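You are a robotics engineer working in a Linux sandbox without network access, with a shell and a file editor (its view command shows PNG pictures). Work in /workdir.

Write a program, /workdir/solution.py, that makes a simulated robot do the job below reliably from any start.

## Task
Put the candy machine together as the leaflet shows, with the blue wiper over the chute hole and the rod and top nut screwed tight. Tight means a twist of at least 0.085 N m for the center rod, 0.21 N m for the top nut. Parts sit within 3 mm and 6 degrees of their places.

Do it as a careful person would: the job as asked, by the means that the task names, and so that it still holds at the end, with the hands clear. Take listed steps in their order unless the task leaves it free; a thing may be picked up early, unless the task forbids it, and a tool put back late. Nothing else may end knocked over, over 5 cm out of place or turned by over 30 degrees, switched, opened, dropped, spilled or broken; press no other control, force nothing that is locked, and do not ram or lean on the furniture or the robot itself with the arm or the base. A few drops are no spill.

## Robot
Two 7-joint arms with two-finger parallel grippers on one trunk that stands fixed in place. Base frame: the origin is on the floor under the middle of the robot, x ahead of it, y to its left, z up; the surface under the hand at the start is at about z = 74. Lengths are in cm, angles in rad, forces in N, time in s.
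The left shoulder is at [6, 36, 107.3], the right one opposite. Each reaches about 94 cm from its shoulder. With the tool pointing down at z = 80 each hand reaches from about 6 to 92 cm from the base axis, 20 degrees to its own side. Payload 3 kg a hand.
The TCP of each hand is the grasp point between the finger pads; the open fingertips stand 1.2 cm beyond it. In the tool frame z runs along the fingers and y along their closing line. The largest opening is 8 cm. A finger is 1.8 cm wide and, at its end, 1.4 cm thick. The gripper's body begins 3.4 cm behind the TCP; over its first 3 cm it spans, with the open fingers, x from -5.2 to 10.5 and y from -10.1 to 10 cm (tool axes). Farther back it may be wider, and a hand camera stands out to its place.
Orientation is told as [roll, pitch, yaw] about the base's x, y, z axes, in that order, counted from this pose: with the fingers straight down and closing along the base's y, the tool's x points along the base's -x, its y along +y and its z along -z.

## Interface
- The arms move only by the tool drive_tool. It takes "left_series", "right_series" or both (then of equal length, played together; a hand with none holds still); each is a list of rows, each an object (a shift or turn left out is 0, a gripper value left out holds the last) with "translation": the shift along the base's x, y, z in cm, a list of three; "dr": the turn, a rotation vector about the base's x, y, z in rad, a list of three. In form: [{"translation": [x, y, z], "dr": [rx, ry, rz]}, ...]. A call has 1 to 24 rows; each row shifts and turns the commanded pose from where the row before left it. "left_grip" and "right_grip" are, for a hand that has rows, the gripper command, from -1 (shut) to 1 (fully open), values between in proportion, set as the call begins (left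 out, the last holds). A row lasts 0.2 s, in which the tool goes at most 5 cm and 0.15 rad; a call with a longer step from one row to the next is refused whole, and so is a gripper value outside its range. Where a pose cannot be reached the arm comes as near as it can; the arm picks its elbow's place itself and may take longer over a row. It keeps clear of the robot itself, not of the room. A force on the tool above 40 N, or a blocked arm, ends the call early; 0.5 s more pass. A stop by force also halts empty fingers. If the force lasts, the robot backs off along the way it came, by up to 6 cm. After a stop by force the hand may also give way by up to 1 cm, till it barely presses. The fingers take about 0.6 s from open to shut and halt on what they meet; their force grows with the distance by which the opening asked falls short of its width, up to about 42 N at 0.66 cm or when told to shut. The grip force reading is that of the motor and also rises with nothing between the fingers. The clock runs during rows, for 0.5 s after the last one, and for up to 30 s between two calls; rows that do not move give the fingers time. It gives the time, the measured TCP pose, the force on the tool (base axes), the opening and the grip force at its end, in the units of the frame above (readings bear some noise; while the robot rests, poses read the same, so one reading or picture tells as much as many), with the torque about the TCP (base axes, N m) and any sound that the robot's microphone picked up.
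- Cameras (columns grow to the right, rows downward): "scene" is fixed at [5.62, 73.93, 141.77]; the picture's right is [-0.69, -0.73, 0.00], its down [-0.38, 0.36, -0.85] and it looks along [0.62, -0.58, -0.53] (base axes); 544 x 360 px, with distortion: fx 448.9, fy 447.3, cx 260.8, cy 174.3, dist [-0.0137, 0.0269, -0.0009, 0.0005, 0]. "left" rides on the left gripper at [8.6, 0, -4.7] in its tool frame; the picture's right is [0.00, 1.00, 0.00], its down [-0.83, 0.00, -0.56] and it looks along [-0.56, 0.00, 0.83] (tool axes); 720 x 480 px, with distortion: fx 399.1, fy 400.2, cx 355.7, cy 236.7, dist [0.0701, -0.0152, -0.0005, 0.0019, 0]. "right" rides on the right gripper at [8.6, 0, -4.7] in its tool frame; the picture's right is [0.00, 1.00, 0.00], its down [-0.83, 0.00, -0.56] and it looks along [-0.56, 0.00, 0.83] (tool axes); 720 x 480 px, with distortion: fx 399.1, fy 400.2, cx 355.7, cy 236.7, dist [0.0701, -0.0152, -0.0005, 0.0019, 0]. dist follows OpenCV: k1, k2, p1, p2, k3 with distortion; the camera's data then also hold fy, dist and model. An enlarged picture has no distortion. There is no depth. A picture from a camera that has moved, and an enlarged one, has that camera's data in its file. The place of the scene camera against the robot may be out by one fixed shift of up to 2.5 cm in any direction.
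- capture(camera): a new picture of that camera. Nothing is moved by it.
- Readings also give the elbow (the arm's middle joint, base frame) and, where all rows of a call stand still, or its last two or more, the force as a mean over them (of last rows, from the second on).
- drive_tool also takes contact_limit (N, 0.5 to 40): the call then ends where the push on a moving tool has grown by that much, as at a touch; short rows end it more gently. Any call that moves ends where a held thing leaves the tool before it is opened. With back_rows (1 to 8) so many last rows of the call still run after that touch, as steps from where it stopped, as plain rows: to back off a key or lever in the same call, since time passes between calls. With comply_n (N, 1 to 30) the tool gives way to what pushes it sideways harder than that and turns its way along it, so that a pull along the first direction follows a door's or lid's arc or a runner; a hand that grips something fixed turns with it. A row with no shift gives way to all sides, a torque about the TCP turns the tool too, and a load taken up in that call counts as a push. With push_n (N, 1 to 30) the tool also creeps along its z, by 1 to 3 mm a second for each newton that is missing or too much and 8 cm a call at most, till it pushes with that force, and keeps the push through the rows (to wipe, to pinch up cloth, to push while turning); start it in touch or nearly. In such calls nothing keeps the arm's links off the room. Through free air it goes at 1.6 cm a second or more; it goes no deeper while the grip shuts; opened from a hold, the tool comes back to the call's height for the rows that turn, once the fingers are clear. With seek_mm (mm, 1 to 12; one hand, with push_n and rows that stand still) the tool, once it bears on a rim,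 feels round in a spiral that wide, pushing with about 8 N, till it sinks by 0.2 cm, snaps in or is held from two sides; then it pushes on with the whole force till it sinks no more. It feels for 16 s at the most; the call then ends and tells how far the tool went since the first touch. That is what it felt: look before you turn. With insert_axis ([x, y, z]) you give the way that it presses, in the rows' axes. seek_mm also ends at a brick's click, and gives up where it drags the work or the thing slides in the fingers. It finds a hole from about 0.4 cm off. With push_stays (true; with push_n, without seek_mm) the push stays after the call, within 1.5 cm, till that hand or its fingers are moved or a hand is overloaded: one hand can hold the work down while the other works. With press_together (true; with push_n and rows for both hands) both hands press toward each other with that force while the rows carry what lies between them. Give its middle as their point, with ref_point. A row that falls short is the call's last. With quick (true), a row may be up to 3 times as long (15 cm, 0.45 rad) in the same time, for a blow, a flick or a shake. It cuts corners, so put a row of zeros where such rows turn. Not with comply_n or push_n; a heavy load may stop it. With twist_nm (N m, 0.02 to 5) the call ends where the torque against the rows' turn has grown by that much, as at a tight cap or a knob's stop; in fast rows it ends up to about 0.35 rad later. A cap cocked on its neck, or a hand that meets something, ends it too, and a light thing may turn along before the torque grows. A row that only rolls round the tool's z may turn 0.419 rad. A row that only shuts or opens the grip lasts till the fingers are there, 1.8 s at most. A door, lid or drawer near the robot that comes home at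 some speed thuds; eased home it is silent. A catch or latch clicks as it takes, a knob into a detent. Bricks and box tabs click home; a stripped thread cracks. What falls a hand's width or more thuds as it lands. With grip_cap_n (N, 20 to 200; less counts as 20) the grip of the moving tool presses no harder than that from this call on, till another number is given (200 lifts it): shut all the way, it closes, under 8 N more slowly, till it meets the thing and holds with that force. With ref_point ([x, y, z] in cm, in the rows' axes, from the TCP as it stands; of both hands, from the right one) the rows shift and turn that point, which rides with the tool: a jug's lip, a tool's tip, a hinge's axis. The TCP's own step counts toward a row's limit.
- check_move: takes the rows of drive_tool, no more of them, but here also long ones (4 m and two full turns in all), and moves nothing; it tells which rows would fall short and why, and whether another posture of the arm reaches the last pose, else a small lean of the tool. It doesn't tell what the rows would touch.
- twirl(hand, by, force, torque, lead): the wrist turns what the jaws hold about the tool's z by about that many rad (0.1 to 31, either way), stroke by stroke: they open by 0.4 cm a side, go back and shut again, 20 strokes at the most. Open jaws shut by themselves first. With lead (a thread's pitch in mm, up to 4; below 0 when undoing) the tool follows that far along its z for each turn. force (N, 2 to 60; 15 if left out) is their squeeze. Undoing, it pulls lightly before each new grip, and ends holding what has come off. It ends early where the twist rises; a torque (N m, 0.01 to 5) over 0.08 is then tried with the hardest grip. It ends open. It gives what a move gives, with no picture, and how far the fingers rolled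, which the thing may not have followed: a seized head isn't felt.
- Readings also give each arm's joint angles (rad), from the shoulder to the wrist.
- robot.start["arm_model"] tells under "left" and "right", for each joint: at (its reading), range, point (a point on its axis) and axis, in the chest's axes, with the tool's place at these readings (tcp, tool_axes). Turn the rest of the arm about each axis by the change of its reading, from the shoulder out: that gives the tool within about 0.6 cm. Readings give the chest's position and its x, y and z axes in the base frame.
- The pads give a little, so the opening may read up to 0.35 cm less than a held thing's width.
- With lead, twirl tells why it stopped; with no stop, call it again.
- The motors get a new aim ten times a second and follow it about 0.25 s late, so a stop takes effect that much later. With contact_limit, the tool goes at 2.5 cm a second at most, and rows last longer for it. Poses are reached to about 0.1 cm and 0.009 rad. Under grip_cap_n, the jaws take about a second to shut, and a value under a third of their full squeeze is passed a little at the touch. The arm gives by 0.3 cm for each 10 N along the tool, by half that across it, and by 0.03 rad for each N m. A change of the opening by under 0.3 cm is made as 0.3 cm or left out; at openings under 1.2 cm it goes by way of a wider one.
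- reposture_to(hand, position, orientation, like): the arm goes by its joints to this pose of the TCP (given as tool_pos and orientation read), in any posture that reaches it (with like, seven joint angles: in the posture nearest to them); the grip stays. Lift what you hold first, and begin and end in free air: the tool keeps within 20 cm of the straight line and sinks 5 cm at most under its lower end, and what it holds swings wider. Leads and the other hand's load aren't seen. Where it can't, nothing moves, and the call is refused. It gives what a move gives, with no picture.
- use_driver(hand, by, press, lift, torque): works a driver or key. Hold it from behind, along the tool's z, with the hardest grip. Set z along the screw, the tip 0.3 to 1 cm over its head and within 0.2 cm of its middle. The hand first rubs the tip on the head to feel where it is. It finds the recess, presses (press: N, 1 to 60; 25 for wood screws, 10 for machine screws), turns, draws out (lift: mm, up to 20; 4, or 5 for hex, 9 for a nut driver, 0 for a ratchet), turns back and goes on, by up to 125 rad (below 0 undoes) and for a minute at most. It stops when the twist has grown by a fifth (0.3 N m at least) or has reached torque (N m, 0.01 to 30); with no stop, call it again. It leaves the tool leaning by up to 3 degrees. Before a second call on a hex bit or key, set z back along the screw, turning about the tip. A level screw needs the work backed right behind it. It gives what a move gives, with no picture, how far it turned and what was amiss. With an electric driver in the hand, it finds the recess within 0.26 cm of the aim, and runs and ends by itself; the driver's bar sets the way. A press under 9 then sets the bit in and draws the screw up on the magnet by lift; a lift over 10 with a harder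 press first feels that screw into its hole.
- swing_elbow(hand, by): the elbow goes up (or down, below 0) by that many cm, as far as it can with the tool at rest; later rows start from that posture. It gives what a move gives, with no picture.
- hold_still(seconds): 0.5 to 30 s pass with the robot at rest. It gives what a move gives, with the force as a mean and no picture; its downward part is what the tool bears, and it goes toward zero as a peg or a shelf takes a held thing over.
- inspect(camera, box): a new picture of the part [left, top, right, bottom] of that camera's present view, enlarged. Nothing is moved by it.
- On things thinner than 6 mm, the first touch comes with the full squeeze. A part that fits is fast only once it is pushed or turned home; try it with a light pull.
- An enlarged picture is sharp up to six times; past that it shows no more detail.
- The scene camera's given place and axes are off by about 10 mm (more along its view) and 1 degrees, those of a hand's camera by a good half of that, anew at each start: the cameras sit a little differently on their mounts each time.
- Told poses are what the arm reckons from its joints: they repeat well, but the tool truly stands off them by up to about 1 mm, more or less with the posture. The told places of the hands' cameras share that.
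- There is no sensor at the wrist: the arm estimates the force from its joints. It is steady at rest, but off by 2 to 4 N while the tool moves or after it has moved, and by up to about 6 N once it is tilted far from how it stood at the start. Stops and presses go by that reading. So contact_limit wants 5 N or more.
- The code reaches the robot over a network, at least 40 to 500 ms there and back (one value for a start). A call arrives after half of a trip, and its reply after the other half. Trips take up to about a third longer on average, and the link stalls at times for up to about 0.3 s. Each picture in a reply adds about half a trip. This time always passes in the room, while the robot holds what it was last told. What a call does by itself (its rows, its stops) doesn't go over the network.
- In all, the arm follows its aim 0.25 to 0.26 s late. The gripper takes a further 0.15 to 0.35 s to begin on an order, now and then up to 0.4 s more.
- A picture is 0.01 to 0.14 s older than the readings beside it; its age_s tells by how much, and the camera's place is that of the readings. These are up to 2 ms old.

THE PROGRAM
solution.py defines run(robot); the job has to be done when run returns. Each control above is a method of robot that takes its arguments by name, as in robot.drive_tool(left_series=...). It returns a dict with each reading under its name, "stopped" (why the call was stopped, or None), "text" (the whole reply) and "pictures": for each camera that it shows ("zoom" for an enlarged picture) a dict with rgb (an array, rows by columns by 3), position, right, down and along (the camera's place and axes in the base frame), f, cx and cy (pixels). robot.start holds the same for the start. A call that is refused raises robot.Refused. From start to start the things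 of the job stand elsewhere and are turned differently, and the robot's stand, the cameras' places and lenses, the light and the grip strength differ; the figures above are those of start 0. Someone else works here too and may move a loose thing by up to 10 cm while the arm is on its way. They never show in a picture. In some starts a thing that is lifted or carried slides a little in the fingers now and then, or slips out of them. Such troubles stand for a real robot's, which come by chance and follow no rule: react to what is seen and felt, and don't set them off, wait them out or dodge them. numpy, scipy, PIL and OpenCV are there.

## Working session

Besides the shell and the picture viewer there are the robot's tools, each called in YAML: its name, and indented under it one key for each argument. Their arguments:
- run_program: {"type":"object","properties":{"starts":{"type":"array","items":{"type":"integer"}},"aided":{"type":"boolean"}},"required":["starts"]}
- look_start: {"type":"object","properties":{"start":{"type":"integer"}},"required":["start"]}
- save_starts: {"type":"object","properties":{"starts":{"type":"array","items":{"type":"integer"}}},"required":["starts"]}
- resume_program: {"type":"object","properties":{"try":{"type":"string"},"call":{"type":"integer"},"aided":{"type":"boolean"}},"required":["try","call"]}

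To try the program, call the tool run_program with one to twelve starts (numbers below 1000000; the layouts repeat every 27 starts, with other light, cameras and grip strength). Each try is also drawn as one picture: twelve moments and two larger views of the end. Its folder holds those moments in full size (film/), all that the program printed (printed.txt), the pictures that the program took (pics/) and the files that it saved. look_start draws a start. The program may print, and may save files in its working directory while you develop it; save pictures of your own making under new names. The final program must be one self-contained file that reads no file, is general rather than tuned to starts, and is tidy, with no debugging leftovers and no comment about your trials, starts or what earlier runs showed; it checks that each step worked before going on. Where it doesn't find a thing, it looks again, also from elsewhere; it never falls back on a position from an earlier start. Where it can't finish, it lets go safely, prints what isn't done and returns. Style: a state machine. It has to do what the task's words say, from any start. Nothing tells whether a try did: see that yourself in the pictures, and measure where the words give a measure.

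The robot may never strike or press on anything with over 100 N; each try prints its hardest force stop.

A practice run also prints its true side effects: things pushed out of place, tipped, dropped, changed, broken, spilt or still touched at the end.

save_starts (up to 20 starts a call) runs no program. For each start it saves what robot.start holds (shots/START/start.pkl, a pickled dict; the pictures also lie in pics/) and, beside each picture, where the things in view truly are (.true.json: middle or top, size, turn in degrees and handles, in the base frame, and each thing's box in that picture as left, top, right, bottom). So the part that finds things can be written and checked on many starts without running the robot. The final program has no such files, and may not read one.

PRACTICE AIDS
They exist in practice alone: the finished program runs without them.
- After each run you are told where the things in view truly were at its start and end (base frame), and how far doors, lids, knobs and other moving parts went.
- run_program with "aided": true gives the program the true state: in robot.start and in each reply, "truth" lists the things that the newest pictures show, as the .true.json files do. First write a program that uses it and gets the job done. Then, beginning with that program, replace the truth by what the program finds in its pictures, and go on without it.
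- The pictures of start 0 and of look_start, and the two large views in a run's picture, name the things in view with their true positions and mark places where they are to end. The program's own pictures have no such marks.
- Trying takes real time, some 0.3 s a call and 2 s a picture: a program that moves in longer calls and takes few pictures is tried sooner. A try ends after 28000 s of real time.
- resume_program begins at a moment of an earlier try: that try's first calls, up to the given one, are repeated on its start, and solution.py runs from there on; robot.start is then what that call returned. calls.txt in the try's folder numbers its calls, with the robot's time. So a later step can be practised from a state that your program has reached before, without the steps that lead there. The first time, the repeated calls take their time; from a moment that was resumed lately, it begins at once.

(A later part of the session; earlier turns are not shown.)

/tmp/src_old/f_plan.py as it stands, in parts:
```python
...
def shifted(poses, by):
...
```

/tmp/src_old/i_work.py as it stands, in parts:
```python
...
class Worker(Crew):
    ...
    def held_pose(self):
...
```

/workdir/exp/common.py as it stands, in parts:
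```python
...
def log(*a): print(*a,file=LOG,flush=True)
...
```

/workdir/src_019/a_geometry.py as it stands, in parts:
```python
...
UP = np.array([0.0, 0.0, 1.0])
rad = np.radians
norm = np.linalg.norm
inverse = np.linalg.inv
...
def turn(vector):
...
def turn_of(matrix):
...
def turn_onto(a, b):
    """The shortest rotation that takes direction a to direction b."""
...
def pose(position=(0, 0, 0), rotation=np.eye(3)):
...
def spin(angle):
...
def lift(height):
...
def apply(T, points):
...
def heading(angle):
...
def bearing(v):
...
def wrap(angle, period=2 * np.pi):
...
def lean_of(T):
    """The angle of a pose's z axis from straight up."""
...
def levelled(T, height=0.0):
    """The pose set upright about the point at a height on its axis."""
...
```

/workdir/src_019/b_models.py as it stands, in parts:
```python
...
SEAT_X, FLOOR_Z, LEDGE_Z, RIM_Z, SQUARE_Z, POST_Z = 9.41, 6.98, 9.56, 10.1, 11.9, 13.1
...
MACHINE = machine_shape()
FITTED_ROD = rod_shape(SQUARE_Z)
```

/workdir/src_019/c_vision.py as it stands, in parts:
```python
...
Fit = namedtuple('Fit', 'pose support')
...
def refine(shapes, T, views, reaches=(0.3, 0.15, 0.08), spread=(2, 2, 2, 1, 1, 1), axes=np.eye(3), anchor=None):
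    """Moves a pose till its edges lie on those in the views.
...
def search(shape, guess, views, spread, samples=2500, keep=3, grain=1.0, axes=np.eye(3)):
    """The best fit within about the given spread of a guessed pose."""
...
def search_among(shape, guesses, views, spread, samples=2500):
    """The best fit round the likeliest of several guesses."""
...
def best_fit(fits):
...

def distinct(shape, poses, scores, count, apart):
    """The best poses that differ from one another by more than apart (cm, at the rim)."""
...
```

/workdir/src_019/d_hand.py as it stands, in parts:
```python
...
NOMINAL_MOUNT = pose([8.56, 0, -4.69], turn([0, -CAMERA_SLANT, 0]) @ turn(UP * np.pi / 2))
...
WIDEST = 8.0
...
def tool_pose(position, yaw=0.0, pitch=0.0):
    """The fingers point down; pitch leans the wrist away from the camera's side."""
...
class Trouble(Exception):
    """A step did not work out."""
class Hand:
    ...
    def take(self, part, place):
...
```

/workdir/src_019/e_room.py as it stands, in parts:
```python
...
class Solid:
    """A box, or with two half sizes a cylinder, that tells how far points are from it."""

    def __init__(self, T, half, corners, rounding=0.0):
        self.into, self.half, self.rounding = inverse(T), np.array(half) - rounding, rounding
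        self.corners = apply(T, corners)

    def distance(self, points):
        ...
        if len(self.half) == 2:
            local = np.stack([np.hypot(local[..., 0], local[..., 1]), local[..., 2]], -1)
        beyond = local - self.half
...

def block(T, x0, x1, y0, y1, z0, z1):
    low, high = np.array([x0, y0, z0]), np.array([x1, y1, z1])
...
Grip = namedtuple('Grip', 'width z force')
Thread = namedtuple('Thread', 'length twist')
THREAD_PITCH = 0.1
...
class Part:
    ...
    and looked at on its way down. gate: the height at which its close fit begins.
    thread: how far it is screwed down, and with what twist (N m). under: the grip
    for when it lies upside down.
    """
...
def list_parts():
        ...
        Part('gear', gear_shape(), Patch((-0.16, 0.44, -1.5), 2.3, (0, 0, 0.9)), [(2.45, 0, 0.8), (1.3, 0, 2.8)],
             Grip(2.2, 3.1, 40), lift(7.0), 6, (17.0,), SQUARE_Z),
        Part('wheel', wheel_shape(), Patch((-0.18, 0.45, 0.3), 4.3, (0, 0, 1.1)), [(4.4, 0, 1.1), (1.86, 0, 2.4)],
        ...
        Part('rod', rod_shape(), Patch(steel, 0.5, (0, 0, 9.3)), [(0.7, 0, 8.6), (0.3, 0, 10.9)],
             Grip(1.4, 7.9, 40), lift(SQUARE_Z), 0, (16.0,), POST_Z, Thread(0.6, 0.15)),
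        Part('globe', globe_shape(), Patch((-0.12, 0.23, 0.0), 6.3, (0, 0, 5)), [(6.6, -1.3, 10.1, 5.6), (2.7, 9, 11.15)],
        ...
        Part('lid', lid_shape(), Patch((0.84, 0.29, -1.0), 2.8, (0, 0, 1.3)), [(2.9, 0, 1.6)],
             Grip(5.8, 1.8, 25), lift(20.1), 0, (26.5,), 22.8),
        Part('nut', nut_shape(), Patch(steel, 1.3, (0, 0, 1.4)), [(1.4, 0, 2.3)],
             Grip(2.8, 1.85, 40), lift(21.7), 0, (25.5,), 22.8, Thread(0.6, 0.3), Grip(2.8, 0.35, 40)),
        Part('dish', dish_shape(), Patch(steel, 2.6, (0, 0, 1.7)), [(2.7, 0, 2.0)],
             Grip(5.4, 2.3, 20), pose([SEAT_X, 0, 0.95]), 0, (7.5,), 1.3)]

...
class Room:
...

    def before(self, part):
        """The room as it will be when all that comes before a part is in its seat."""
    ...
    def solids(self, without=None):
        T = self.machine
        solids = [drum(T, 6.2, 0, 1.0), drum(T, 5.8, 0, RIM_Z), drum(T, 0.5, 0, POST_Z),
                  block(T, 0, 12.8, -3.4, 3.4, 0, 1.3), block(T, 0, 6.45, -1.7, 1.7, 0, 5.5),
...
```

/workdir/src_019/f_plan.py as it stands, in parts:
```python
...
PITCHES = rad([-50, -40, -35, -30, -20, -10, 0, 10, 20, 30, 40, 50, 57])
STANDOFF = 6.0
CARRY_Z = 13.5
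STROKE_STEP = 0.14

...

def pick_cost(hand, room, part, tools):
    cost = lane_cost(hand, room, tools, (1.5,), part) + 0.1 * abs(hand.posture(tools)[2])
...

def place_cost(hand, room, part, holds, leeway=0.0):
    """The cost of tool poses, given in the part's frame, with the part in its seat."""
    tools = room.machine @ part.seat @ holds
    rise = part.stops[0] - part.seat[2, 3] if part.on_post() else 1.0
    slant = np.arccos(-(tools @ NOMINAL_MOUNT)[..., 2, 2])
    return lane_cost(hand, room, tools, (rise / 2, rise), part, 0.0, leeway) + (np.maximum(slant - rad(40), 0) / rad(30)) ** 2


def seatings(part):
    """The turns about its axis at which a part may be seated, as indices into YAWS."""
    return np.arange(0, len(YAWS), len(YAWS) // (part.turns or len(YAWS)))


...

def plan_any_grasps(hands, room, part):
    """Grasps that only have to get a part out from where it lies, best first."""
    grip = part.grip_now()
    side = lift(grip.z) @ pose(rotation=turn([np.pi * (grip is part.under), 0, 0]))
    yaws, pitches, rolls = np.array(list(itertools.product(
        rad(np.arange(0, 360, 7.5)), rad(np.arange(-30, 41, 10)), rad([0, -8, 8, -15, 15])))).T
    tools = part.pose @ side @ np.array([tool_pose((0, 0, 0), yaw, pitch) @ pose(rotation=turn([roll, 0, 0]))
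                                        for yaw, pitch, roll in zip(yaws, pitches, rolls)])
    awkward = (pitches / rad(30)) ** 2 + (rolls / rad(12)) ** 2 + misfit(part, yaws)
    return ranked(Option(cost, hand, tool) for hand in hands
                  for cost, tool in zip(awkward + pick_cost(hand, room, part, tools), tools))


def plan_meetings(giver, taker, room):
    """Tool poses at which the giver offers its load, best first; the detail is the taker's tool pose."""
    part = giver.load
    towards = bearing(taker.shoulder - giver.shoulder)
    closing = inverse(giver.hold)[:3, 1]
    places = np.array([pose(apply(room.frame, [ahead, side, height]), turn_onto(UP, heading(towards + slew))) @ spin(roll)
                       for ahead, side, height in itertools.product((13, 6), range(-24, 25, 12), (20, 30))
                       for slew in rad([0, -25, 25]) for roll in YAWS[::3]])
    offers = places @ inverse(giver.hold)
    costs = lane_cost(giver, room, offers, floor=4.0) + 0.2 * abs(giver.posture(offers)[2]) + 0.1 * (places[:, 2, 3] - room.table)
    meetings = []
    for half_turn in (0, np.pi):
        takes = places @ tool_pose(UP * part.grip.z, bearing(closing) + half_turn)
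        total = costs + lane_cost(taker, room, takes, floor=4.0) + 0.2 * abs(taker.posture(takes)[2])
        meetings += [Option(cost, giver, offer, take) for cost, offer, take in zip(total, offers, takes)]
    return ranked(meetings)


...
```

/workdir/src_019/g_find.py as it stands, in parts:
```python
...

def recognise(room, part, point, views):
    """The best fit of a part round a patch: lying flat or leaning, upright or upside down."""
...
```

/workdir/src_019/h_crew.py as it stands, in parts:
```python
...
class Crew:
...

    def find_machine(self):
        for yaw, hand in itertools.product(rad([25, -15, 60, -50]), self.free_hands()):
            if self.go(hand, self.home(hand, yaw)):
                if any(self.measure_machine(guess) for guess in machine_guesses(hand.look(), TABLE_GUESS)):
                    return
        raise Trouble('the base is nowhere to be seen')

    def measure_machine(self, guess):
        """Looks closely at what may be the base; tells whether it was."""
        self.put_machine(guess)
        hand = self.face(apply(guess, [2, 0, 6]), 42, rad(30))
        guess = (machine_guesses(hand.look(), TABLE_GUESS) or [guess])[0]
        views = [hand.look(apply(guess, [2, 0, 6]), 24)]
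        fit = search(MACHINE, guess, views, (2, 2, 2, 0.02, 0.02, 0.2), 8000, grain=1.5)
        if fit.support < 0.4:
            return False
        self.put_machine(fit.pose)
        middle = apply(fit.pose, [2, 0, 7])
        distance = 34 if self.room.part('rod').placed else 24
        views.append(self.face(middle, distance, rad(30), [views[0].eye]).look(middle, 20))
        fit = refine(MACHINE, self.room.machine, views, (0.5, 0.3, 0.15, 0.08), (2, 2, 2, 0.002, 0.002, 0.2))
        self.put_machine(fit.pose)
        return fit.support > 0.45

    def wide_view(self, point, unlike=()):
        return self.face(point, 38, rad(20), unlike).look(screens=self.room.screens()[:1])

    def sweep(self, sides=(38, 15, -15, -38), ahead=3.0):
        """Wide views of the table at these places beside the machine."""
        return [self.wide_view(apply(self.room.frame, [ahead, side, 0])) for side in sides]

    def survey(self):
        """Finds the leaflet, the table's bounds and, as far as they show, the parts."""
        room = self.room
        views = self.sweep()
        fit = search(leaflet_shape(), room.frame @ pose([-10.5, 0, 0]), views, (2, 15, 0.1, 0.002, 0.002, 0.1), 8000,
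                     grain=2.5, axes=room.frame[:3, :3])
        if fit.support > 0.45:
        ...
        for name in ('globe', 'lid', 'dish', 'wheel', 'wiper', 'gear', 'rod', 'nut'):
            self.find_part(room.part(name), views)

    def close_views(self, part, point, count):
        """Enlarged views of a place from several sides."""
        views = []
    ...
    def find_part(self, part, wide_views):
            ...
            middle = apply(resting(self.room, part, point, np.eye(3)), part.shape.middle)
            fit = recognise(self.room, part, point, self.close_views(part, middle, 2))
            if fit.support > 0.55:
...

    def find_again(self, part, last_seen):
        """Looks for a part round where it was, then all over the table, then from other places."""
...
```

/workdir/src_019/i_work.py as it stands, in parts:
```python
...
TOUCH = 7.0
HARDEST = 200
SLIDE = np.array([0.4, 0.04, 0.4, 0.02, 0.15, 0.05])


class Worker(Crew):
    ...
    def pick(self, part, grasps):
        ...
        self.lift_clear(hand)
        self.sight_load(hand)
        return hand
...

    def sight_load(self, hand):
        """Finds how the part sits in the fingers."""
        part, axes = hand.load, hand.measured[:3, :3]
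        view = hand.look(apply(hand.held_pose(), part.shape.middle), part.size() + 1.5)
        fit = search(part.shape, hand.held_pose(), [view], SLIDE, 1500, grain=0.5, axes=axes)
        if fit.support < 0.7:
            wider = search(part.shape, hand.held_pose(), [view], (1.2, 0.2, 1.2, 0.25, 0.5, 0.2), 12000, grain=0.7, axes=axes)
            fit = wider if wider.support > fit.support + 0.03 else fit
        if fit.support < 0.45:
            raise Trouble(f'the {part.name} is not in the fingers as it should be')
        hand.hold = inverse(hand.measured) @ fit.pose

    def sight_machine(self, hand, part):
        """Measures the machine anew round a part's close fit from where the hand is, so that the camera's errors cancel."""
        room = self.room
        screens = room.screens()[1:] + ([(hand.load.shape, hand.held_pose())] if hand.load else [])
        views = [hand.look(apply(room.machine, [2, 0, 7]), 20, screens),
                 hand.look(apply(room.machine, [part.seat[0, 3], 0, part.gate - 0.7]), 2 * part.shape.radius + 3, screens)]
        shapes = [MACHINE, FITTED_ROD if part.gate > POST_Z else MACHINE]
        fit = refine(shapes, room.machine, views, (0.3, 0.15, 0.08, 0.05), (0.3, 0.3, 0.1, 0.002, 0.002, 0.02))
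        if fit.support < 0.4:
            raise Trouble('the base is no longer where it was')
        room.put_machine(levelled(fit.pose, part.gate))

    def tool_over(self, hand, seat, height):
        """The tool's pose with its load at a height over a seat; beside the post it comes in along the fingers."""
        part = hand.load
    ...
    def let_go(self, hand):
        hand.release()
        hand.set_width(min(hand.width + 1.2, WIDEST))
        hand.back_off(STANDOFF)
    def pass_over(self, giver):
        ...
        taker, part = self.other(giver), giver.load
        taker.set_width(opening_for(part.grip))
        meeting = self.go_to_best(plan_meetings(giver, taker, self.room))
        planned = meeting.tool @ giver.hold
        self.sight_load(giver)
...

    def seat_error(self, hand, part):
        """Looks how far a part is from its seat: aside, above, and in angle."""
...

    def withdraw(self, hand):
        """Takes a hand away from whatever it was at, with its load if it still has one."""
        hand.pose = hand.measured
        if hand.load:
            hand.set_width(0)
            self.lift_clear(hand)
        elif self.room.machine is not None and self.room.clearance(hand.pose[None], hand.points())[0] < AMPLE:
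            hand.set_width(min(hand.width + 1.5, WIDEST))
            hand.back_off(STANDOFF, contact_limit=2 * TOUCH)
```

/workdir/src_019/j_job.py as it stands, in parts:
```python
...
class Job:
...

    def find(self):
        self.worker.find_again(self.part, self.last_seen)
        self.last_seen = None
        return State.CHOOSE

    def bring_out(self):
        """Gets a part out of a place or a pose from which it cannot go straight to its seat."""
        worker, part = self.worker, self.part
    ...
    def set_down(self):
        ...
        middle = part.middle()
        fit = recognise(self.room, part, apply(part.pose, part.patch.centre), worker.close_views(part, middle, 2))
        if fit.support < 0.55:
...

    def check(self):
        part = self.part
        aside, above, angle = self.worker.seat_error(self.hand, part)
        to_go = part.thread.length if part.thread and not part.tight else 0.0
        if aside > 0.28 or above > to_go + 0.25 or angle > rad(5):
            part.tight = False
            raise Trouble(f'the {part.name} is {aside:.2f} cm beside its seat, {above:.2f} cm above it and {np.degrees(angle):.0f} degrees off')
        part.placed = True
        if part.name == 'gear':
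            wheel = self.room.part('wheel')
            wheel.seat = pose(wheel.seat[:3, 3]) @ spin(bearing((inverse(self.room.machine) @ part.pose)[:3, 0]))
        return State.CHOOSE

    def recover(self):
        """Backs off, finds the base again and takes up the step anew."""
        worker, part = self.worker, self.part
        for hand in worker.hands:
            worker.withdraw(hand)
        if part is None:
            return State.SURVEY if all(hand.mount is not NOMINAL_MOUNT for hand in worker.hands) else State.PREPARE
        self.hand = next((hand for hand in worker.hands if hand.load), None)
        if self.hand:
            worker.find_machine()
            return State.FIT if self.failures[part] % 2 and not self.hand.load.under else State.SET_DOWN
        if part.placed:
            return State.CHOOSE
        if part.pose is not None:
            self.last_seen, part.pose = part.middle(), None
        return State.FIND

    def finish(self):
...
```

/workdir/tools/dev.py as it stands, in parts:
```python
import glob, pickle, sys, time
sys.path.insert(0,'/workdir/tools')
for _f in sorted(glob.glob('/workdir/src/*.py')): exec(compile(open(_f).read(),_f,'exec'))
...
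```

```bash
cd /workdir; cat > /tmp/s2.py <<'E'
import re,glob,numpy as np
for run in sorted(glob.glob('runs/019_*')):
    L=open(run+'/log.txt').read().split('\n'); out=[]
    for i,l in enumerate(L):
        if l.startswith('== SCREW'): 
            if out: print(' '.join(out))
            out=[run[9:],l[9:12]]
        if 'SEAT rod' in l or 'SEAT nut' in l: out.append('SEAT'+l.split('[')[1].split()[1])
        if 'twist_nm' in l:
            M=lambda s: float(re.search(r'M=\[(.*?)\]',s)[1].split()[2])
            g=re.search(r' g=(\d+)',l)[1]; row=re.search(r'in row (\d+)',l)
            out.append('%.2f%s'%(M(l)-M(L[i+1]),'*'+row[1] if row else ''))
    print(' '.join(out),'g',g)
E
python /tmp/s2.py
```

```text
SEAT0.847
start0 rod 0.01*3 0.01*9 SEAT0.448
start0 rod 0.01 -0.01 0.01*8 0.00 0.01 -0.01*10 0.01*5 SEAT0.322
start0 rod 0.02*3 0.04*3 SEAT0.337
start0 rod -0.03 -0.02 0.00*18 -0.02 -0.01 -0.02 -0.12*6 -0.13*3 SEAT0.002 g 42
SEAT0.749
start1 rod 0.00 -0.01*9 0.00*9 SEAT0.622
start1 rod 0.02 0.02*10 0.01*3 SEAT0.246 g 30
SEAT0.679
start2 rod 0.01*7 0.01 -0.01*4 0.03 0.22 0.11 0.01*16 0.00*11 SEAT0.205 g 43
SEAT0.711
start22 rod -0.02 0.00*6 0.01 -0.03 -0.02*3 -0.10 -0.01*13 0.02*13 SEAT0.413
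start22 rod 0.06*10 0.00*6 SEAT0.23 g 26
SEAT0.673
start6 rod -0.01 0.11 -0.07*9 0.04 -0.07 0.02 -0.08 -0.02 0.04 0.01*3 -0.02 0.08*5 0.01*7 SEAT0.331
start6 rod -0.02 -0.01 -0.05 0.01 -0.11 -0.02 -0.20 -0.01 0.00 0.01*11 0.01*4 SEAT0.031 SEAT0.635
start6 nut -0.06 -0.07 0.02 -0.03 0.00 0.02 0.01 -0.01 0.02 0.01 -0.04 -0.03 -0.03 0.04 -0.04 -0.03 -0.02 -0.02 0.02 -0.02 0.10 -0.22*9 0.06*6 SEAT0.024 g 44
SEAT0.645
start9 rod -0.02 0.04*13 -0.02 0.02 0.03*4 0.01*9 SEAT0.348
start9 rod 0.10 -0.03 0.01*24 0.00*8 SEAT0.293
start9 rod -0.01 0.01 0.00 -0.03 -0.06*4 -0.01*2 SEAT0.062 SEAT0.593
start9 nut 0.09 0.01 -0.01 -0.03 0.06 0.01 0.09 0.01 -0.03 0.06 0.00 -0.07*10 -0.10*3 SEAT0.068 g 27
```

```bash
cd /workdir; python - <<'E'
import re
def sub(f,a,b):
    s=open('src/'+f).read(); assert s.count(a)==1,(f,a[:60],s.count(a)); open('src/'+f,'w').write(s.replace(a,b))
def subfn(f,name,new,indent=''):
    s=open('src/'+f).read()
    m=re.search(r'^%sdef %s\(.*?(?=\n+(?:%s)?(?:def |class |@|# ---)|\n*\Z)'%(indent,name,indent),s,re.S|re.M); assert m,name
    open('src/'+f,'w').write(s[:m.start()]+new.strip('\n')+s[m.end():])
open('tools/ed.py','w').write('''import re
def sub(f,a,b):
    s=open('/workdir/src/'+f).read(); assert s.count(a)==1,(f,a[:60],s.count(a)); open('/workdir/src/'+f,'w').write(s.replace(a,b))
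def subfn(f,name,new):
    """replaces a function or method (indent taken from new)"""
    s=open('/workdir/src/'+f).read(); new=new.strip('\\n'); L=s.split('\\n')
    idx=[i for i,l in enumerate(L) if re.match(r'\\s*def %s\\('%name,l)]; assert len(idx)==1,(name,idx)
    i=idx[0]; ind=len(L[i])-len(L[i].lstrip()); j=i+1
    while j<len(L) and (not L[j].strip() or len(L[j])-len(L[j].lstrip())>ind): j+=1
    while not L[j-1].strip(): j-=1
    open('/workdir/src/'+f,'w').write('\\n'.join(L[:i]+new.split('\\n')+L[j:]))
''')
E
cat > /tmp/ed1.py <<'E'
import sys; sys.path.insert(0,'/workdir/tools')
from ed import *
sub('c_vision.py','''def distinct(shape''','''def unless_better(fit, rival, margin=0.06):
    return rival if rival.support > fit.support + margin else fit


def distinct(shape''')
subfn('f_plan.py','place_cost','''
def place_cost(hand, room, part, holds, leeway=0.0):
    """The cost of tool poses, given in the part's frame, with the part in its seat."""
    tools = room.machine @ part.seat @ holds
    rise = part.stops[0] - part.seat[2, 3] if part.on_post() else 1.0
    slant = np.arccos(-(tools @ NOMINAL_MOUNT)[..., 2, 2])
    cost = lane_cost(hand, room, tools, (rise / 2, rise), part, 0.0, leeway) + (np.maximum(slant - rad(40), 0) / rad(30)) ** 2
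    if not part.on_post():
        lane = np.array([backed_off(tools, distance) for distance in (0, 1.5, 3)])
        cost += 2 * penalty(room.clearance(lane, finger_points(part.grip.width + RELEASE), part, 0.0).min(0), 0.4 - leeway, 1.2)
    return cost
''')
sub('f_plan.py',"STANDOFF = 6.0\n","STANDOFF = 6.0\nRELEASE = 1.2\n")
subfn('f_plan.py','pick_cost','''
def finger_room(room, part, tools):
    """How far the open fingers stay from the ground and from other things, and the hand's body from the part."""
    ground = np.clip(apply(part.pose, part.points())[:, 2].min() - room.table, 0, BOARD_Z)
    fingers = room.clearance(tools, finger_points(opening_for(part.grip_now())), part, ground - 0.2)
    return np.min([fingers, *(solid.distance(carried(tools, HAND_BODY)).min(-1) for solid in part.solids())], 0)


def pick_cost(hand, room, part, tools):
    cost = lane_cost(hand, room, tools, (1.5,), part) + 0.1 * abs(hand.posture(tools)[2])
    fair = np.isfinite(cost)
    cost[fair] += penalty(finger_room(room, part, tools[fair]), 0.25, 0.5)
    return cost
''')
subfn('f_plan.py','plan_any_grasps','''
def plan_any_grasps(hands, room, part):
    """Grasps that only have to get a part out from where it lies, best first.

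    A grasp is told by its yaw, pitch and roll and its shift from the usual place.
    The likeliest ones are varied a few times over, to find a way into a tight spot.
    """
    grip = part.grip_now()
    side = part.pose @ lift(grip.z) @ pose(rotation=turn([np.pi * (grip is part.under), 0, 0]))
    low, high = np.array([[-7, -0.7, -0.35, -0.5, -0.5, 0], [7, 0.7, 0.35, 0.5, 0.5, 0.6]])
    chance, grasps = np.random.default_rng(0), []
    for hand in hands:
        ways = chance.uniform(low, high, (2000, 6))
        ways[:500, 2:] = 0
        for width in (0.3, 0.2, 0.1, 0.05):
            if part.name == 'gear':
                ways[:, 0] -= wrap(ways[:, 0], np.pi / 3)
            tools = side @ np.array([tool_pose(higher * UP, yaw, pitch) @ pose((x, y, 0), turn([roll, 0, 0]))
                                     for yaw, pitch, roll, x, y, higher in ways])
            awkward = ((ways[:, 1:] / [0.5, 0.2, 0.4, 0.5, 0.4]) ** 2).sum(1)
            bite = 0.9 - ways[:, 5] - grip.width / 2 * abs(ways[:, 2])
            lane = np.array([tools, backed_off(tools)])
            margin = np.min([hand.ease(lane).min(0) - 0.8, room.clearance(lane, HAND_BODY, part).min(0) - 0.4,
                             4 * (finger_room(room, part, tools) - 0.25), 4 * bite], 0)
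            best = np.argsort(0.03 * awkward - np.minimum(margin, 1))[:30]
            costs = awkward[best] + pick_cost(hand, room, part, tools[best]) + penalty(bite[best], 0, 0.3)
            grasps += [Option(cost, hand, tool) for cost, tool in zip(costs, tools[best])]
            ways = np.clip(np.repeat(ways[best], 20, 0) + width * chance.normal(size=(600, 6)) * np.minimum(high, 1), low, high)
    return ranked(grasps)
''')
subfn('f_plan.py','plan_meetings','''
def plan_meetings(giver, taker, room):
    """Tool poses at which the giver offers its load in front of the trunk, best first; the detail is the taker's."""
    part = giver.load
    towards = bearing(taker.shoulder - giver.shoulder)
    closing = inverse(giver.hold)[:3, 1]
    places = np.array([pose((giver.shoulder + taker.shoulder) / 2 + [ahead, 0, -3], turn_onto(UP, heading(towards + slew)))
                       @ spin(roll) for ahead in (50, 44) for slew in rad([0, -15, 15]) for roll in YAWS])
    offers = places @ inverse(giver.hold)
    meetings = []
    for half_turn in (0, np.pi):
        takes = places @ tool_pose(UP * part.grip.z, bearing(closing) + half_turn)
        costs = sum(lane_cost(hand, room, tools, floor=4.0) + 0.2 * abs(hand.posture(tools)[2]) + 3 * tools[:, 0, 2] ** 2
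                    + 3 * tools[:, 2, 2] ** 2 for hand, tools in ((giver, offers), (taker, takes)))
        meetings += [Option(cost, giver, offer, take) for cost, offer, take in zip(costs, offers, takes)]
    return ranked(meetings)
''')
subfn('i_work.py','sight_load','''
    def sight_load(self, hand):
        """Finds how the part sits in the fingers; it is taken to have slid only where the picture clearly says so."""
        part, held, axes = hand.load, hand.held_pose(), hand.measured[:3, :3]
        views = [hand.look(apply(held, part.shape.middle), part.size() + 1.5)]
        fit = refine(part.shape, held, views, (0.12, 0.08, 0.05), (0.1, 0.04, 0.1, 0.005, 0.01, 0.015), axes)
        fit = unless_better(fit, search(part.shape, held, views, (0.4, 0.04, 0.4, 0.02, 0.15, 0.05), 1500, grain=0.5, axes=axes))
        if fit.support < 0.7:
            fit = unless_better(fit, search(part.shape, held, views, (1.2, 0.2, 1.2, 0.3, 0.5, 0.2), 12000, grain=0.7, axes=axes))
        if fit.support < 0.45:
            raise Trouble(f'the {part.name} is not in the fingers as it should be')
        hand.hold = inverse(hand.measured) @ fit.pose
''')
sub('i_work.py',"SLIDE = np.array([0.4, 0.04, 0.4, 0.02, 0.15, 0.05])\n","")
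sub('i_work.py',"hand.set_width(min(hand.width + 1.2, WIDEST))","hand.set_width(min(hand.width + RELEASE, WIDEST))")
E
python /tmp/ed1.py; cat > /tmp/n4.py <<'E'
from dev import *
for f in ('runs/019_start0/s0448_bring_out_nut.state','runs/019_start2/s0342_bring_out_nut.state',glob.glob('runs/019_start22/*bring_out_nut.state')[0]):
    job=job_at(f); room=job.room; part=room.part('nut'); grip=part.grip_now(); t=time.time()
    side = part.pose @ lift(grip.z) @ pose(rotation=turn([np.pi * (grip is part.under), 0, 0]))
    G=plan_any_grasps(job.worker.hands,room,part); print(f,len(G),time.time()-t)
    for g in G[:3]:
        hand=g.hand; T=g.tool; H=inverse(side)@T
        lane=np.array([T,backed_off(T,3),backed_off(T,6),shifted(T,1.5*UP)])
        print('  %.1f'%g.cost,hand.side,np.degrees([bearing((inverse(room.machine)@T)[:3,0]),np.arcsin(H[2,0]),np.arcsin(H[2,1])]).round(),H[:3,3].round(2),'ease',hand.ease(lane).round(1),'bend',hand.posture(lane)[1].min().round(2),'body',room.clearance(lane,HAND_BODY,part).round(1),'fing',room.clearance(T[None],finger_points(4.6),part,0))
    if G and grip is part.under:
        g=G[0]; h=g.hand; h.measured=h.pose=g.tool; h.take(part,part.pose); o=job.worker.other(h)
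        for m in plan_meetings(h,o,room)[:3]: print('   meet %.1f'%m.cost,m.tool[:3,3].round(1),'z',m.tool[:3,2].round(2),'x',m.tool[:3,0].round(2),np.round(h.posture(m.tool),2),'| z',m.detail[:3,2].round(2),'x',m.detail[:3,0].round(2),np.round(o.posture(m.detail),2))
E
tools/py /tmp/n4.py
```

```text
runs/019_start0/s0448_bring_out_nut.state 40 6.858813047409058
  5.1 right [135.  -1. -13.] [-0.03 -0.26  0.27] ease [1.2 2.3 3.2 1.4] bend 0.78 body [0.6 1.2 2.7 0.9] fing [0.106]
  5.6 right [139.   2. -13.] [ 0.19 -0.35  0.39] ease [1.2 2.3 3.3 1.5] bend 0.77 body [0.5 1.2 2.5 1. ] fing [0.229]
  5.7 right [138.   4. -10.] [ 0.2  -0.39  0.41] ease [0.8 1.9 2.8 1.1] bend 0.82 body [0.5 0.8 2.1 0.8] fing [0.377]
runs/019_start2/s0342_bring_out_nut.state 52 6.810248851776123
  4.7 right [-13. -22.   9.] [ 0.05 -0.26  0.53] ease [1.3 3.1 3.4 1.6] bend 0.45 body [1.1 1.6 2.  1.2] fing [0.356]
  4.9 right [-13. -24.   7.] [-0.03  0.11  0.47] ease [1.3 3.1 3.4 1.6] bend 0.45 body [0.7 0.8 1.2 0.7] fing [0.409]
  4.9 right [-12. -22.   8.] [-0.08 -0.23  0.49] ease [1.3 3.1 3.4 1.6] bend 0.46 body [0.8 1.4 1.7 0.9] fing [0.357]
   meet 0.6 [ 50.1  -0.2 104. ] z [0.15 0.99 0.05] x [-0.95  0.13  0.28] [33.17  1.32 -0.21] | z [ 0.26 -0.97  0.  ] x [-0.23 -0.06 -0.97] [35.51  1.2  -1.41]
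   meet 0.6 [ 56.1  -0.2 104. ] z [0.15 0.99 0.05] x [-0.95  0.13  0.28] [27.95  1.32 -0.27] | z [ 0.26 -0.97  0.  ] x [-0.23 -0.06 -0.97] [30.33  1.2  -1.36]
   meet 0.6 [ 56.   -0.2 104. ] z [ 0.15  0.99 -0.05] x [-0.85  0.15  0.5 ] [27.96  1.2  -0.58] | z [ 0.26 -0.97  0.  ] x [-0.47 -0.13 -0.88] [30.33  1.2  -1.1 ]
runs/019_start22/s0369_bring_out_nut.state 120 1.262695074081421
  0.4 right [ -6. -14.   0.] [ 0. -0.  0.] ease [2.9 4.1 4.2 3.1] bend 0.64 body [3. 3. 3. 3.] fing [0.469]
  0.4 right [-10. -15.   0.] [ 0. -0.  0.] ease [3.  4.1 4.1 3.3] bend 0.63 body [2.9 3.  3.  3. ] fing [0.466]
  0.4 right [-10. -14.  -0.] [ 0. -0.  0.] ease [2.9 4.1 4.2 3.2] bend 0.64 body [3. 3. 3. 3.] fing [0.47]
   meet 0.5 [ 50.    0.3 104.3] z [ 0.24  0.97 -0.04] x [-0.95  0.24  0.17] [33.81  1.13 -0.14] | z [-0. -1. -0.] x [-0.18  0.   -0.98] [31.86  1.38 -1.36]
   meet 0.5 [ 56.    0.3 104.3] z [ 0.24  0.97 -0.04] x [-0.95  0.24  0.17] [28.76  1.14 -0.19] | z [-0. -1. -0.] x [-0.18  0.   -0.98] [26.47  1.39 -1.32]
   meet 0.5 [ 50.    0.3 104.3] z [ 0.22  0.97 -0.1 ] x [-0.88  0.24  0.42] [33.5   1.06 -0.45] | z [-0. -1. -0.] x [-0.43  0.   -0.9 ] [31.86  1.38 -1.1 ]
```

```bash
cd /workdir; cat > /tmp/ed2.py <<'E'
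import sys; sys.path.insert(0,'/workdir/tools')
from ed import *
sub('f_plan.py','''    side = part.pose @ lift(grip.z) @ pose(rotation=turn([np.pi * (grip is part.under), 0, 0]))
    low, high = np.array([[-7, -0.7, -0.35, -0.5, -0.5, 0], [7, 0.7, 0.35, 0.5, 0.5, 0.6]])''',
'''    core = part.pose @ lift(grip.z) @ pose(rotation=turn([np.pi * (grip is part.under), 0, 0])) @ lift(-PINCH)
    low, high = np.array([[-7, -0.7, -0.35, -0.5, -0.45, 0], [7, 0.7, 0.35, 0.5, 0.45, 0.6]])''')
sub('f_plan.py','''            tools = side @ np.array([tool_pose(higher * UP, yaw, pitch) @ pose((x, y, 0), turn([roll, 0, 0]))
''','''            tools = core @ np.array([tool_pose((0, 0, 0), yaw, pitch) @ pose(rotation=turn([roll, 0, 0])) @ pose((x, y, -PINCH - higher))
''')
sub('f_plan.py',"RELEASE = 1.2\n","RELEASE = 1.2\nPINCH = 0.75\n")
# hollow machine
sub('e_room.py','''    """A box, or with two half sizes a cylinder, that tells how far points are from it."""

    def __init__(self, T, half, corners, rounding=0.0):
        self.into, self.half, self.rounding = inverse(T), np.array(half) - rounding, rounding
        self.corners = apply(T, corners)
''','''    """A box, or with two half sizes a cylinder or a ring, that tells how far points are from it."""
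    ring = 0.0

    def __init__(self, T, half, corners, rounding=0.0, ring=0.0):
        self.into, self.half, self.rounding, self.ring = inverse(T), np.array(half) - rounding, rounding, ring
        self.corners = apply(T, corners)
''')
sub('e_room.py',"np.stack([np.hypot(local[..., 0], local[..., 1]), local[..., 2]], -1)","np.stack([abs(np.hypot(local[..., 0], local[..., 1]) - self.ring), local[..., 2]], -1)")
sub('e_room.py','''def block(T,''','''def tube(T, inner, outer, z0, z1):
    half = (z1 - z0) / 2
    return Solid(T @ lift(z0 + half), ((outer - inner) / 2, half), np.r_[hoop(outer, -half), hoop(outer, half)],
                 ring=(outer + inner) / 2)


def block(T,''')
sub('e_room.py',"drum(T, 5.8, 0, RIM_Z), drum(T, 0.5, 0, POST_Z),","drum(T, 5.8, 0, FLOOR_Z), tube(T, 4.6, 5.8, 0, RIM_Z), drum(T, 0.5, 0, POST_Z),")
sub('e_room.py',"Thread = namedtuple('Thread', 'length twist')","Thread = namedtuple('Thread', 'length twist squeeze')")
sub('e_room.py',"thread: how far it is screwed down, and with what twist (N m). under: the grip\n    for when it lies upside down.","thread: how far it is screwed down, the twist (N m) that counts as tight, and a\n    squeeze at which the pads slip safely above that. under: the grip for when it\n    lies upside down.")
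sub('e_room.py',"Thread(0.6, 0.15)","Thread(0.6, 0.085, 200)")
sub('e_room.py',"Thread(0.6, 0.3)","Thread(0.6, 0.21, 28)")
sub('e_room.py',"Grip(2.2, 3.1, 40), lift(7.0), 6, (17.0,), SQUARE_Z),","Grip(2.2, 3.1, 40), lift(7.0), 6, (17.0,), SQUARE_Z, under=Grip(4.9, -0.35, 30)),")
sub('e_room.py',"Grip(5.8, 1.8, 25), lift(20.1), 0, (26.5,), 22.8),","Grip(5.8, 1.8, 25), lift(20.1), 0, (26.5,), 22.8, under=Grip(5.8, 0.25, 25)),")
sub('e_room.py',"pose([SEAT_X, 0, 0.95]), 0, (7.5,), 1.3)]","pose([SEAT_X, 0, 0.95]), 0, (7.5,), 1.3, under=Grip(4.2, -0.5, 20))]")
sub('e_room.py','''    def before(self, part):''','''    def seat_error(self, part):
        """How far a part is from its seat: aside, above, and in angle."""
        off = inverse(self.machine @ part.seat) @ part.pose
        twist = abs(wrap(bearing(off[:3, 0]), 2 * np.pi / part.turns)) if part.turns else 0.0
        return norm(off[:2, 3]), off[2, 3], max(lean_of(off), twist)

    def judge(self, part):
        """Notes whether a part is in its seat, or on its thread; the wheel's seat is turned as the gear is."""
        aside, above, angle = self.seat_error(part)
        part.placed = aside < 0.28 and angle < rad(5) and above < (part.thread.length + 0.4 if part.thread else 0.25)
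        part.tight = part.tight and part.placed and above < 0.2
        if part.placed and part.name == 'gear':
            wheel = self.part('wheel')
            wheel.seat = pose(wheel.seat[:3, 3]) @ spin(bearing((inverse(self.machine) @ part.pose)[:3, 0]))

    def before(self, part):''')
# finding
subfn('g_find.py','recognise','''
def likely_yaws(part):
    """The turns about its axis at which to try a part's shape, and the spread round each."""
    yaws = np.arange(12) * np.pi / 6 if part.turns == 1 else [0.0]
    return yaws, np.pi / len(yaws) / part.turns if part.turns else 0.001


def settled(shape, fit, views):
    """A fit with the support that it has when each view may be a little off by itself."""
    fit = refine(shape, fit.pose, views, (0.15, 0.08))
    alone = [refine(shape, fit.pose, [view], (0.2, 0.12, 0.08), (0.1, 0.1, 0.1, 0.01, 0.01, 0.01)) for view in views]
    return Fit(fit.pose, max(fit.support, np.mean([each.support for each in alone])))


def recognise(room, part, point, views):
    """The best fit of a part round a patch: lying flat or leaning, upright or upside down."""
    yaws, between = likely_yaws(part)
    leans = [0.32 * heading(a) for a in np.arange(7) * 2 * np.pi / 7]
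    fits = []
    for flip, tilts in itertools.product((0, np.pi), ([0 * UP], leans)):
        guesses = [resting(room, part, point, turn(tilt) @ turn(UP * yaw) @ turn([flip, 0, 0]))
                   for tilt in tilts for yaw in yaws]
        fits.append(settled(part.shape, search_among(part.shape, guesses, views, (1.0, 1.0, 0.6, 0.16, 0.16, between)), views))
        if fits[-1].support > 0.85 and part.name != 'nut':
            break
    return best_fit(fits)


def recognise_at_seat(room, part, views):
    """The best fit of a part that is in its seat or caught above it."""
    yaws, between = likely_yaws(part)
    guesses = [room.machine @ part.seat @ lift(height) @ spin(yaw) for height in (0.3, 1.5, 2.7, 3.9, 5.1) for yaw in yaws]
    return settled(part.shape, search_among(part.shape, guesses, views, (0.7, 0.7, 0.7, 0.2, 0.2, between)), views)
''')
subfn('h_crew.py','face','''
    def face(self, point, distance, slant, unlike=(), part=None):
        """Brings a camera to look at a point, that of an empty hand if it can, and gives its hand."""
        wishes = self.room, point, distance, slant, unlike, part
        return self.go_to_best(plan_views(self.free_hands(), *wishes) or plan_views(self.hands, *wishes)).hand

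    def look_at_machine(self, hand, point, size):
        """An enlarged view round a point of the machine's frame, with the parts and the load that may hide it."""
        load = [(hand.load.shape, hand.held_pose())] if hand.load else []
        return hand.look(apply(self.room.machine, point), size, self.room.screens()[1:] + load)
''')
subfn('h_crew.py','find_machine','''
    def find_machine(self):
        """Looks for the base where it last stood, then all round."""
        known = self.room.machine
        if known is not None and self.measure_machine(known):
            return
        for yaw, hand in itertools.product(rad([25, -15, 60, -50]), self.free_hands()):
            if self.go(hand, self.home(hand, yaw)):
                if any(self.measure_machine(guess) for guess in machine_guesses(hand.look(), TABLE_GUESS)):
                    return
        raise Trouble('the base is nowhere to be seen')
''')
subfn('h_crew.py','measure_machine','''
    def measure_machine(self, guess):
        """Looks closely at what may be the base; tells whether it was."""
        room, known = self.room, self.room.machine
        if known is None:
            self.put_machine(guess)
        hand = self.face(apply(guess, [2, 0, 6]), 42, rad(30))
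        places = machine_guesses(hand.look(), TABLE_GUESS)
        places += [pose(place[:3, 3], guess[:3, :3]) for place in places]
        fits, views = [], []
        for place in [*places, guess] if known is None else [guess, *places]:
            self.put_machine(place)
            views.append(self.look_at_machine(hand, [2, 0, 6], 24))
            fits.append(search(MACHINE, place, views[-1:], (2, 2, 2 if known is None else 0.3, 0.02, 0.02, 0.2), 8000, grain=1.5))
            if fits[-1].support > 0.55:
                break
        fit, view = max(zip(fits, views), key=lambda pair: pair[0].support)
        if fit.support > 0.35:
            self.put_machine(fit.pose)
            hand = self.face(apply(fit.pose, [2, 0, 7]), 34 if room.part('rod').placed else 24, rad(30), [view.eye])
            fit = refine(MACHINE, room.machine, [view, self.look_at_machine(hand, [2, 0, 7], 20)], (0.5, 0.3, 0.15, 0.08),
                         (2, 2, 2, 0.002, 0.002, 0.2))
        if fit.support > 0.42:
            self.put_machine(fit.pose)
        elif known is None:
            room.machine = None
        else:
            self.put_machine(known)
        return fit.support > 0.42
''')
sub('h_crew.py','''            self.find_part(room.part(name), views)
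''','''            self.find_part(room.part(name), views)
        if room.part('rod').pose is not None:
            room.extras = [drum(room.part('rod').pose, 0.4, 0, 1.5)]
''')
subfn('h_crew.py','close_views','''
    def close_views(self, part, point, margin=3.5):
        """Enlarged views of a place from two sides."""
        views = []
        for _ in range(2):
            hand = self.face(point, 22 + part.size(), rad(30), [view.eye for view in views], part)
            views.append(hand.look(point, part.size() + margin, self.room.screens(part)))
        return views
''')
sub('h_crew.py',"self.close_views(part, middle, 2))","self.close_views(part, middle))")
subfn('h_crew.py','find_again','''
    def find_at_seat(self, part):
        middle = apply(self.room.machine @ part.seat, part.shape.middle + 1.5 * UP)
        fit = recognise_at_seat(self.room, part, self.close_views(part, middle, 7))
        part.pose = fit.pose if fit.support > 0.55 else None
        return part.pose is not None

    def find_again(self, part, last_seen):
        """Looks for a part round where it was, then all over the table, then from other places."""
        if last_seen is not None:
            if norm((last_seen - self.room.machine[:3, 3])[:2]) < 12 and self.find_at_seat(part):
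                return
            point = last_seen * [1, 1, 0] + self.room.table * UP
            views = [self.wide_view(point)]
            views.append(self.wide_view(point, [views[0].eye]))
            if self.find_part(part, views):
                return
        if not (self.find_part(part, self.sweep()) or self.find_part(part, self.sweep((-45, -25, 0, 25, 45), -6))):
            raise Trouble(f'the {part.name} is nowhere to be seen')
''')
# work
subfn('i_work.py','sight_machine','''
    def sight_machine(self, hand, part):
        """Measures the machine anew round a part's close fit from where the hand is, so that the camera's errors cancel."""
        room = self.room
        views = [self.look_at_machine(hand, [2, 0, 7], 20),
                 self.look_at_machine(hand, [part.seat[0, 3], 0, part.gate - 0.7], 2 * part.shape.radius + 3)]
        shapes = [MACHINE, FITTED_ROD if part.gate > POST_Z else MACHINE]
        rough = search(MACHINE, room.machine, views[:1], (1.5, 1.5, 0.05, 0.002, 0.002, 0.15), 4000)
        fit = unless_better(*(refine(shapes, T, views, (0.3, 0.15, 0.08, 0.05), (0.3, 0.3, 0.1, 0.002, 0.002, 0.02))
                              for T in (room.machine, rough.pose)))
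        if fit.support < 0.4:
            raise Trouble('the base is no longer where it was')
        room.put_machine(levelled(fit.pose, part.gate))
''')
subfn('i_work.py','screw','''
    def stroke(self, hand, part, path, **options):
        """Grips a part, turns it along a path and lets go. Gives the twist that letting go took off the wrist."""
        self.clasp(hand, part, part.grip._replace(force=part.thread.squeeze))
        hand.drive(path[1:], **options)
        wound = hand.torque[2]
        hand.set_width(part.grip.width + 1.0)
        return wound - hand.torque[2]

    def screw(self, part):
        """Turns a part down its thread stroke by stroke, then tries its twist with short strokes. Gives the hand."""
        plan = self.reach_round(part, plan_strokes(self.hands, self.room, part))
        hand, start = plan.hand, plan.hand.pose
        angles = STROKE_STEP * np.arange(plan.detail + 1)
        level = np.array([pose(start[:3, 3], turn(-angle * UP) @ start[:3, :3]) for angle in angles])
        travel = np.clip(self.room.seat_error(part)[1], 0, part.thread.length)
        lead, turned = THREAD_PITCH / (2 * np.pi), 0.0
        while not part.tight and turned * lead < travel + SPARE_TRAVEL:
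            sunk = np.minimum((turned + angles) * lead, travel)
            self.stroke(hand, part, shifted(level, -sunk[:, None] * UP), twist_nm=TWIST_LIMIT)
            steps = norm(turn_of(level @ inverse(hand.pose)), axis=1).argmin()
            path = shifted(level, -sunk[steps] * UP)
            hand.drive(path[steps::-1])
            turned += max(angles[steps], 1.5)
            if turned * lead > travel - 0.05 or steps < plan.detail:
                twists = sorted(self.stroke(hand, part, path[k:k + 2]) for k in range(4))
                hand.drive(path[3::-1])
                part.tight = twists[-2] >= part.thread.twist
        hand.back_off(STANDOFF)
        part.pose = shifted(part.pose, -travel * UP)
        return hand
''')
sub('i_work.py',"HARDEST = 200\n","TWIST_LIMIT = 0.4\nSPARE_TRAVEL = 0.3\n")
subfn('i_work.py','seat_error','''
    def sight_seated(self, hand, part):
        """Measures where a part has ended in the machine."""
        self.sight_machine(hand, part)
        views = [hand.look(part.middle(), part.size() + 2, self.room.screens(part))]
        fit = unless_better(refine(part.shape, part.pose, views, spread=(0.2, 0.2, 0.3, 0.05, 0.05, 0.1)),
                            search(part.shape, part.pose, views, (0.3, 0.3, 0.6, 0.05, 0.05, 0.1), grain=0.6), 0.03)
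        if fit.support < 0.45:
            raise Trouble(f'the {part.name} is not seen in its seat')
        part.pose = fit.pose
''')
subfn('i_work.py','withdraw','''
    def withdraw(self, hand):
        """Takes a hand away from whatever it was at, with its load if it still has one."""
        hand.pose = hand.measured
        if hand.elbow_swing() > rad(25):
            hand.own_move('swing_elbow', by=20)
        if hand.load:
            hand.set_width(0)
            self.lift_clear(hand)
        elif self.room.machine is not None and self.room.clearance(hand.pose[None], hand.points())[0] < AMPLE:
            hand.set_width(min(hand.width + 1.5, WIDEST))
            hand.back_off(STANDOFF, contact_limit=2 * TOUCH)
''')
sub('i_work.py','''        taker.set_width(opening_for(part.grip))
        meeting''','''        taker.set_width(opening_for(part.grip))
        self.park(giver)
        meeting''')
# job
subfn('j_job.py','find','''
    def find(self):
        self.worker.find_again(self.part, self.last_seen)
        self.room.judge(self.part)
        self.last_seen = None
        return State.CHOOSE
''')
subfn('j_job.py','check','''
    def check(self):
        part, tight = self.part, self.part.tight
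        self.worker.sight_seated(self.hand, part)
        self.room.judge(part)
        if not part.placed or tight and not part.tight:
            aside, above, angle = self.room.seat_error(part)
            raise Trouble(f'the {part.name} is {aside:.2f} cm beside its seat, {above:.2f} cm above it '
                          f'and {np.degrees(angle):.0f} degrees off')
        return State.CHOOSE
''')
subfn('j_job.py','recover','''
    def recover(self):
        """Backs off, finds the base again and takes up the step anew."""
        worker, part = self.worker, self.part
        for hand in worker.hands:
            worker.withdraw(hand)
        if part is None:
            return State.SURVEY if all(hand.mount is not NOMINAL_MOUNT for hand in worker.hands) else State.PREPARE
        if part.pose is not None:
            self.last_seen, part.pose, part.placed = part.middle(), None, False
        worker.find_machine()
        self.hand = next((hand for hand in worker.hands if hand.load), None)
        if self.hand is None:
            return State.FIND
        due = all(other.done() for other in self.room.parts[:self.room.parts.index(part)])
        return State.FIT if due and self.failures[part] % 2 and self.hand.hold[2, 2] < -0.5 else State.SET_DOWN
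''')
sub('j_job.py',"worker.close_views(part, middle, 2))","worker.close_views(part, middle))")
E
python /tmp/ed2.py && tools/py /tmp/n4.py && sed -n 1,40p tools/bench_rec.py
```

```text
runs/019_start0/s0448_bring_out_nut.state 47 7.306018590927124
  4.9 right [133.  -1. -13.] [-0.12 -0.    0.31] ease [1.2 2.3 3.3 1.5] bend 0.77 body [0.6 0.9 2.6 0.6] fing [0.143]
  4.9 right [133.   1. -12.] [-0.32 -0.28  0.32] ease [1.5 2.6 3.6 1.8] bend 0.76 body [0.5 0.7 2.3 0.5] fing [0.182]
  5.1 right [138.   0. -12.] [-0.26 -0.02  0.24] ease [1.  2.1 3.  1.3] bend 0.81 body [0.5 0.9 2.5 0.6] fing [0.12]
runs/019_start2/s0342_bring_out_nut.state 55 7.007884502410889
  4.0 right [-13. -21.   7.] [-0.12 -0.28  0.31] ease [1.1 2.8 3.6 1.4] bend 0.5 body [1.  1.2 1.5 1. ] fing [0.254]
  4.5 right [-13. -21.   6.] [-0.36 -0.2   0.45] ease [1.1 2.7 3.7 1.4] bend 0.53 body [0.9 1.1 1.4 0.9] fing [0.465]
  5.0 right [-16. -20.   9.] [-0.58 -0.25  0.39] ease [1.6 3.3 3.5 1.9] bend 0.47 body [1.  1.5 1.9 1.1] fing [0.216]
   meet 0.6 [ 49.9  -0.  104. ] z [0.13 0.99 0.03] x [-0.96  0.12  0.27] [33.03  1.3  -0.23] | z [ 0.26 -0.97  0.  ] x [-0.23 -0.06 -0.97] [35.51  1.2  -1.4 ]
   meet 0.6 [ 55.9  -0.  104. ] z [0.13 0.99 0.03] x [-0.96  0.12  0.27] [27.81  1.3  -0.28] | z [ 0.26 -0.97  0.  ] x [-0.23 -0.06 -0.97] [30.33  1.2  -1.35]
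   meet 0.6 [ 56.   0. 104.] z [0.11 0.99 0.12] x [-0.99  0.11  0.03] [27.46  1.43  0.01] | z [ 0.26 -0.97  0.  ] x [-0.02 -0.    1.  ] [30.33  1.2   1.53]
runs/019_start22/s0369_bring_out_nut.state 120 1.2600812911987305
  0.4 right [ -6. -14.   0.] [-0.18  0.03 -0.02] ease [3.  4.1 4.1 3.3] bend 0.64 body [3. 3. 3. 3.] fing [0.446]
  0.4 right [  4. -14.  -0.] [-0.17  0.05 -0.02] ease [2.8 4.1 4.2 3.1] bend 0.66 body [3. 3. 3. 3.] fing [0.449]
  0.4 right [-10. -14.  -0.] [-0.18  0.04 -0.02] ease [3.  4.1 4.1 3.3] bend 0.63 body [3. 3. 3. 3.] fing [0.446]
   meet 0.5 [ 49.8   0.4 104.4] z [ 0.24  0.97 -0.04] x [-0.95  0.24  0.17] [33.95  1.13 -0.13] | z [-0. -1. -0.] x [-0.18  0.   -0.98] [31.86  1.38 -1.36]
   meet 0.5 [ 55.8   0.4 104.4] z [ 0.24  0.97 -0.04] x [-0.95  0.24  0.17] [28.9   1.14 -0.19] | z [-0. -1. -0.] x [-0.18  0.   -0.98] [26.47  1.39 -1.32]
   meet 0.5 [ 49.8   0.4 104.4] z [ 0.22  0.97 -0.1 ] x [-0.88  0.24  0.42] [33.62  1.06 -0.45] | z [-0. -1. -0.] x [-0.43  0.   -0.9 ] [31.86  1.38 -1.1 ]
from dev import *
import os, multiprocessing as mp
def cases(pat):
    out=[]
    for f in sorted(glob.glob(f'/workdir/runs/{pat}/f*_recognise.pkl')):
        d=load(f); d['run']=os.path.dirname(f); out.append(d)
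    return out
def one(d):
    n=int(d['run'].split('start')[-1])%27; views=[vload(d['run'],k) for k in d['views']]
    room=Room(); room.machine=room.frame=views[0].d['machine']; part=room.part(d['name'])
    t=np.array(truth(n)[NAMES[part.name]]['centre']); near=norm((t-d['guess'])[:2])<4
    t0=time.process_time(); fit=recognise(room,part,d['guess'],views)
    err=apply(fit.pose,part.shape.middle)-t
    return (d['name'],near,f"{os.path.basename(d['run'])} v{d['views'][0]} {d['name']:6s} {'TRUE ' if near else 'other'} old {d['support']:.2f} new {fit.support:.2f} lean {np.degrees(lean_of(fit.pose)):.0f} err {err.round(2)} {time.process_time()-t0:.1f}s",fit.support,lean_of(fit.pose))
if __name__=='__main__':
    C=[c for p in sys.argv[1].split(',') for c in cases(p) if len(sys.argv)<3 or c['name'] in sys.argv[2].split(',')]
    with mp.Pool(2) as P: R=P.map(one,C,1)
    for name in NAMES:
        for near in (True,False):
            S=sorted([r for r in R if r[0]==name and r[1]==near],key=lambda r:r[3]*(1 if near else -1))
            if S: print(name,near,len(S),np.round([r[3] for r in S[:14]],2)); [print('     ',r[2]) for i,r in enumerate(S) if i<2 or near and r[4]>0.6 and name!='nut']
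```

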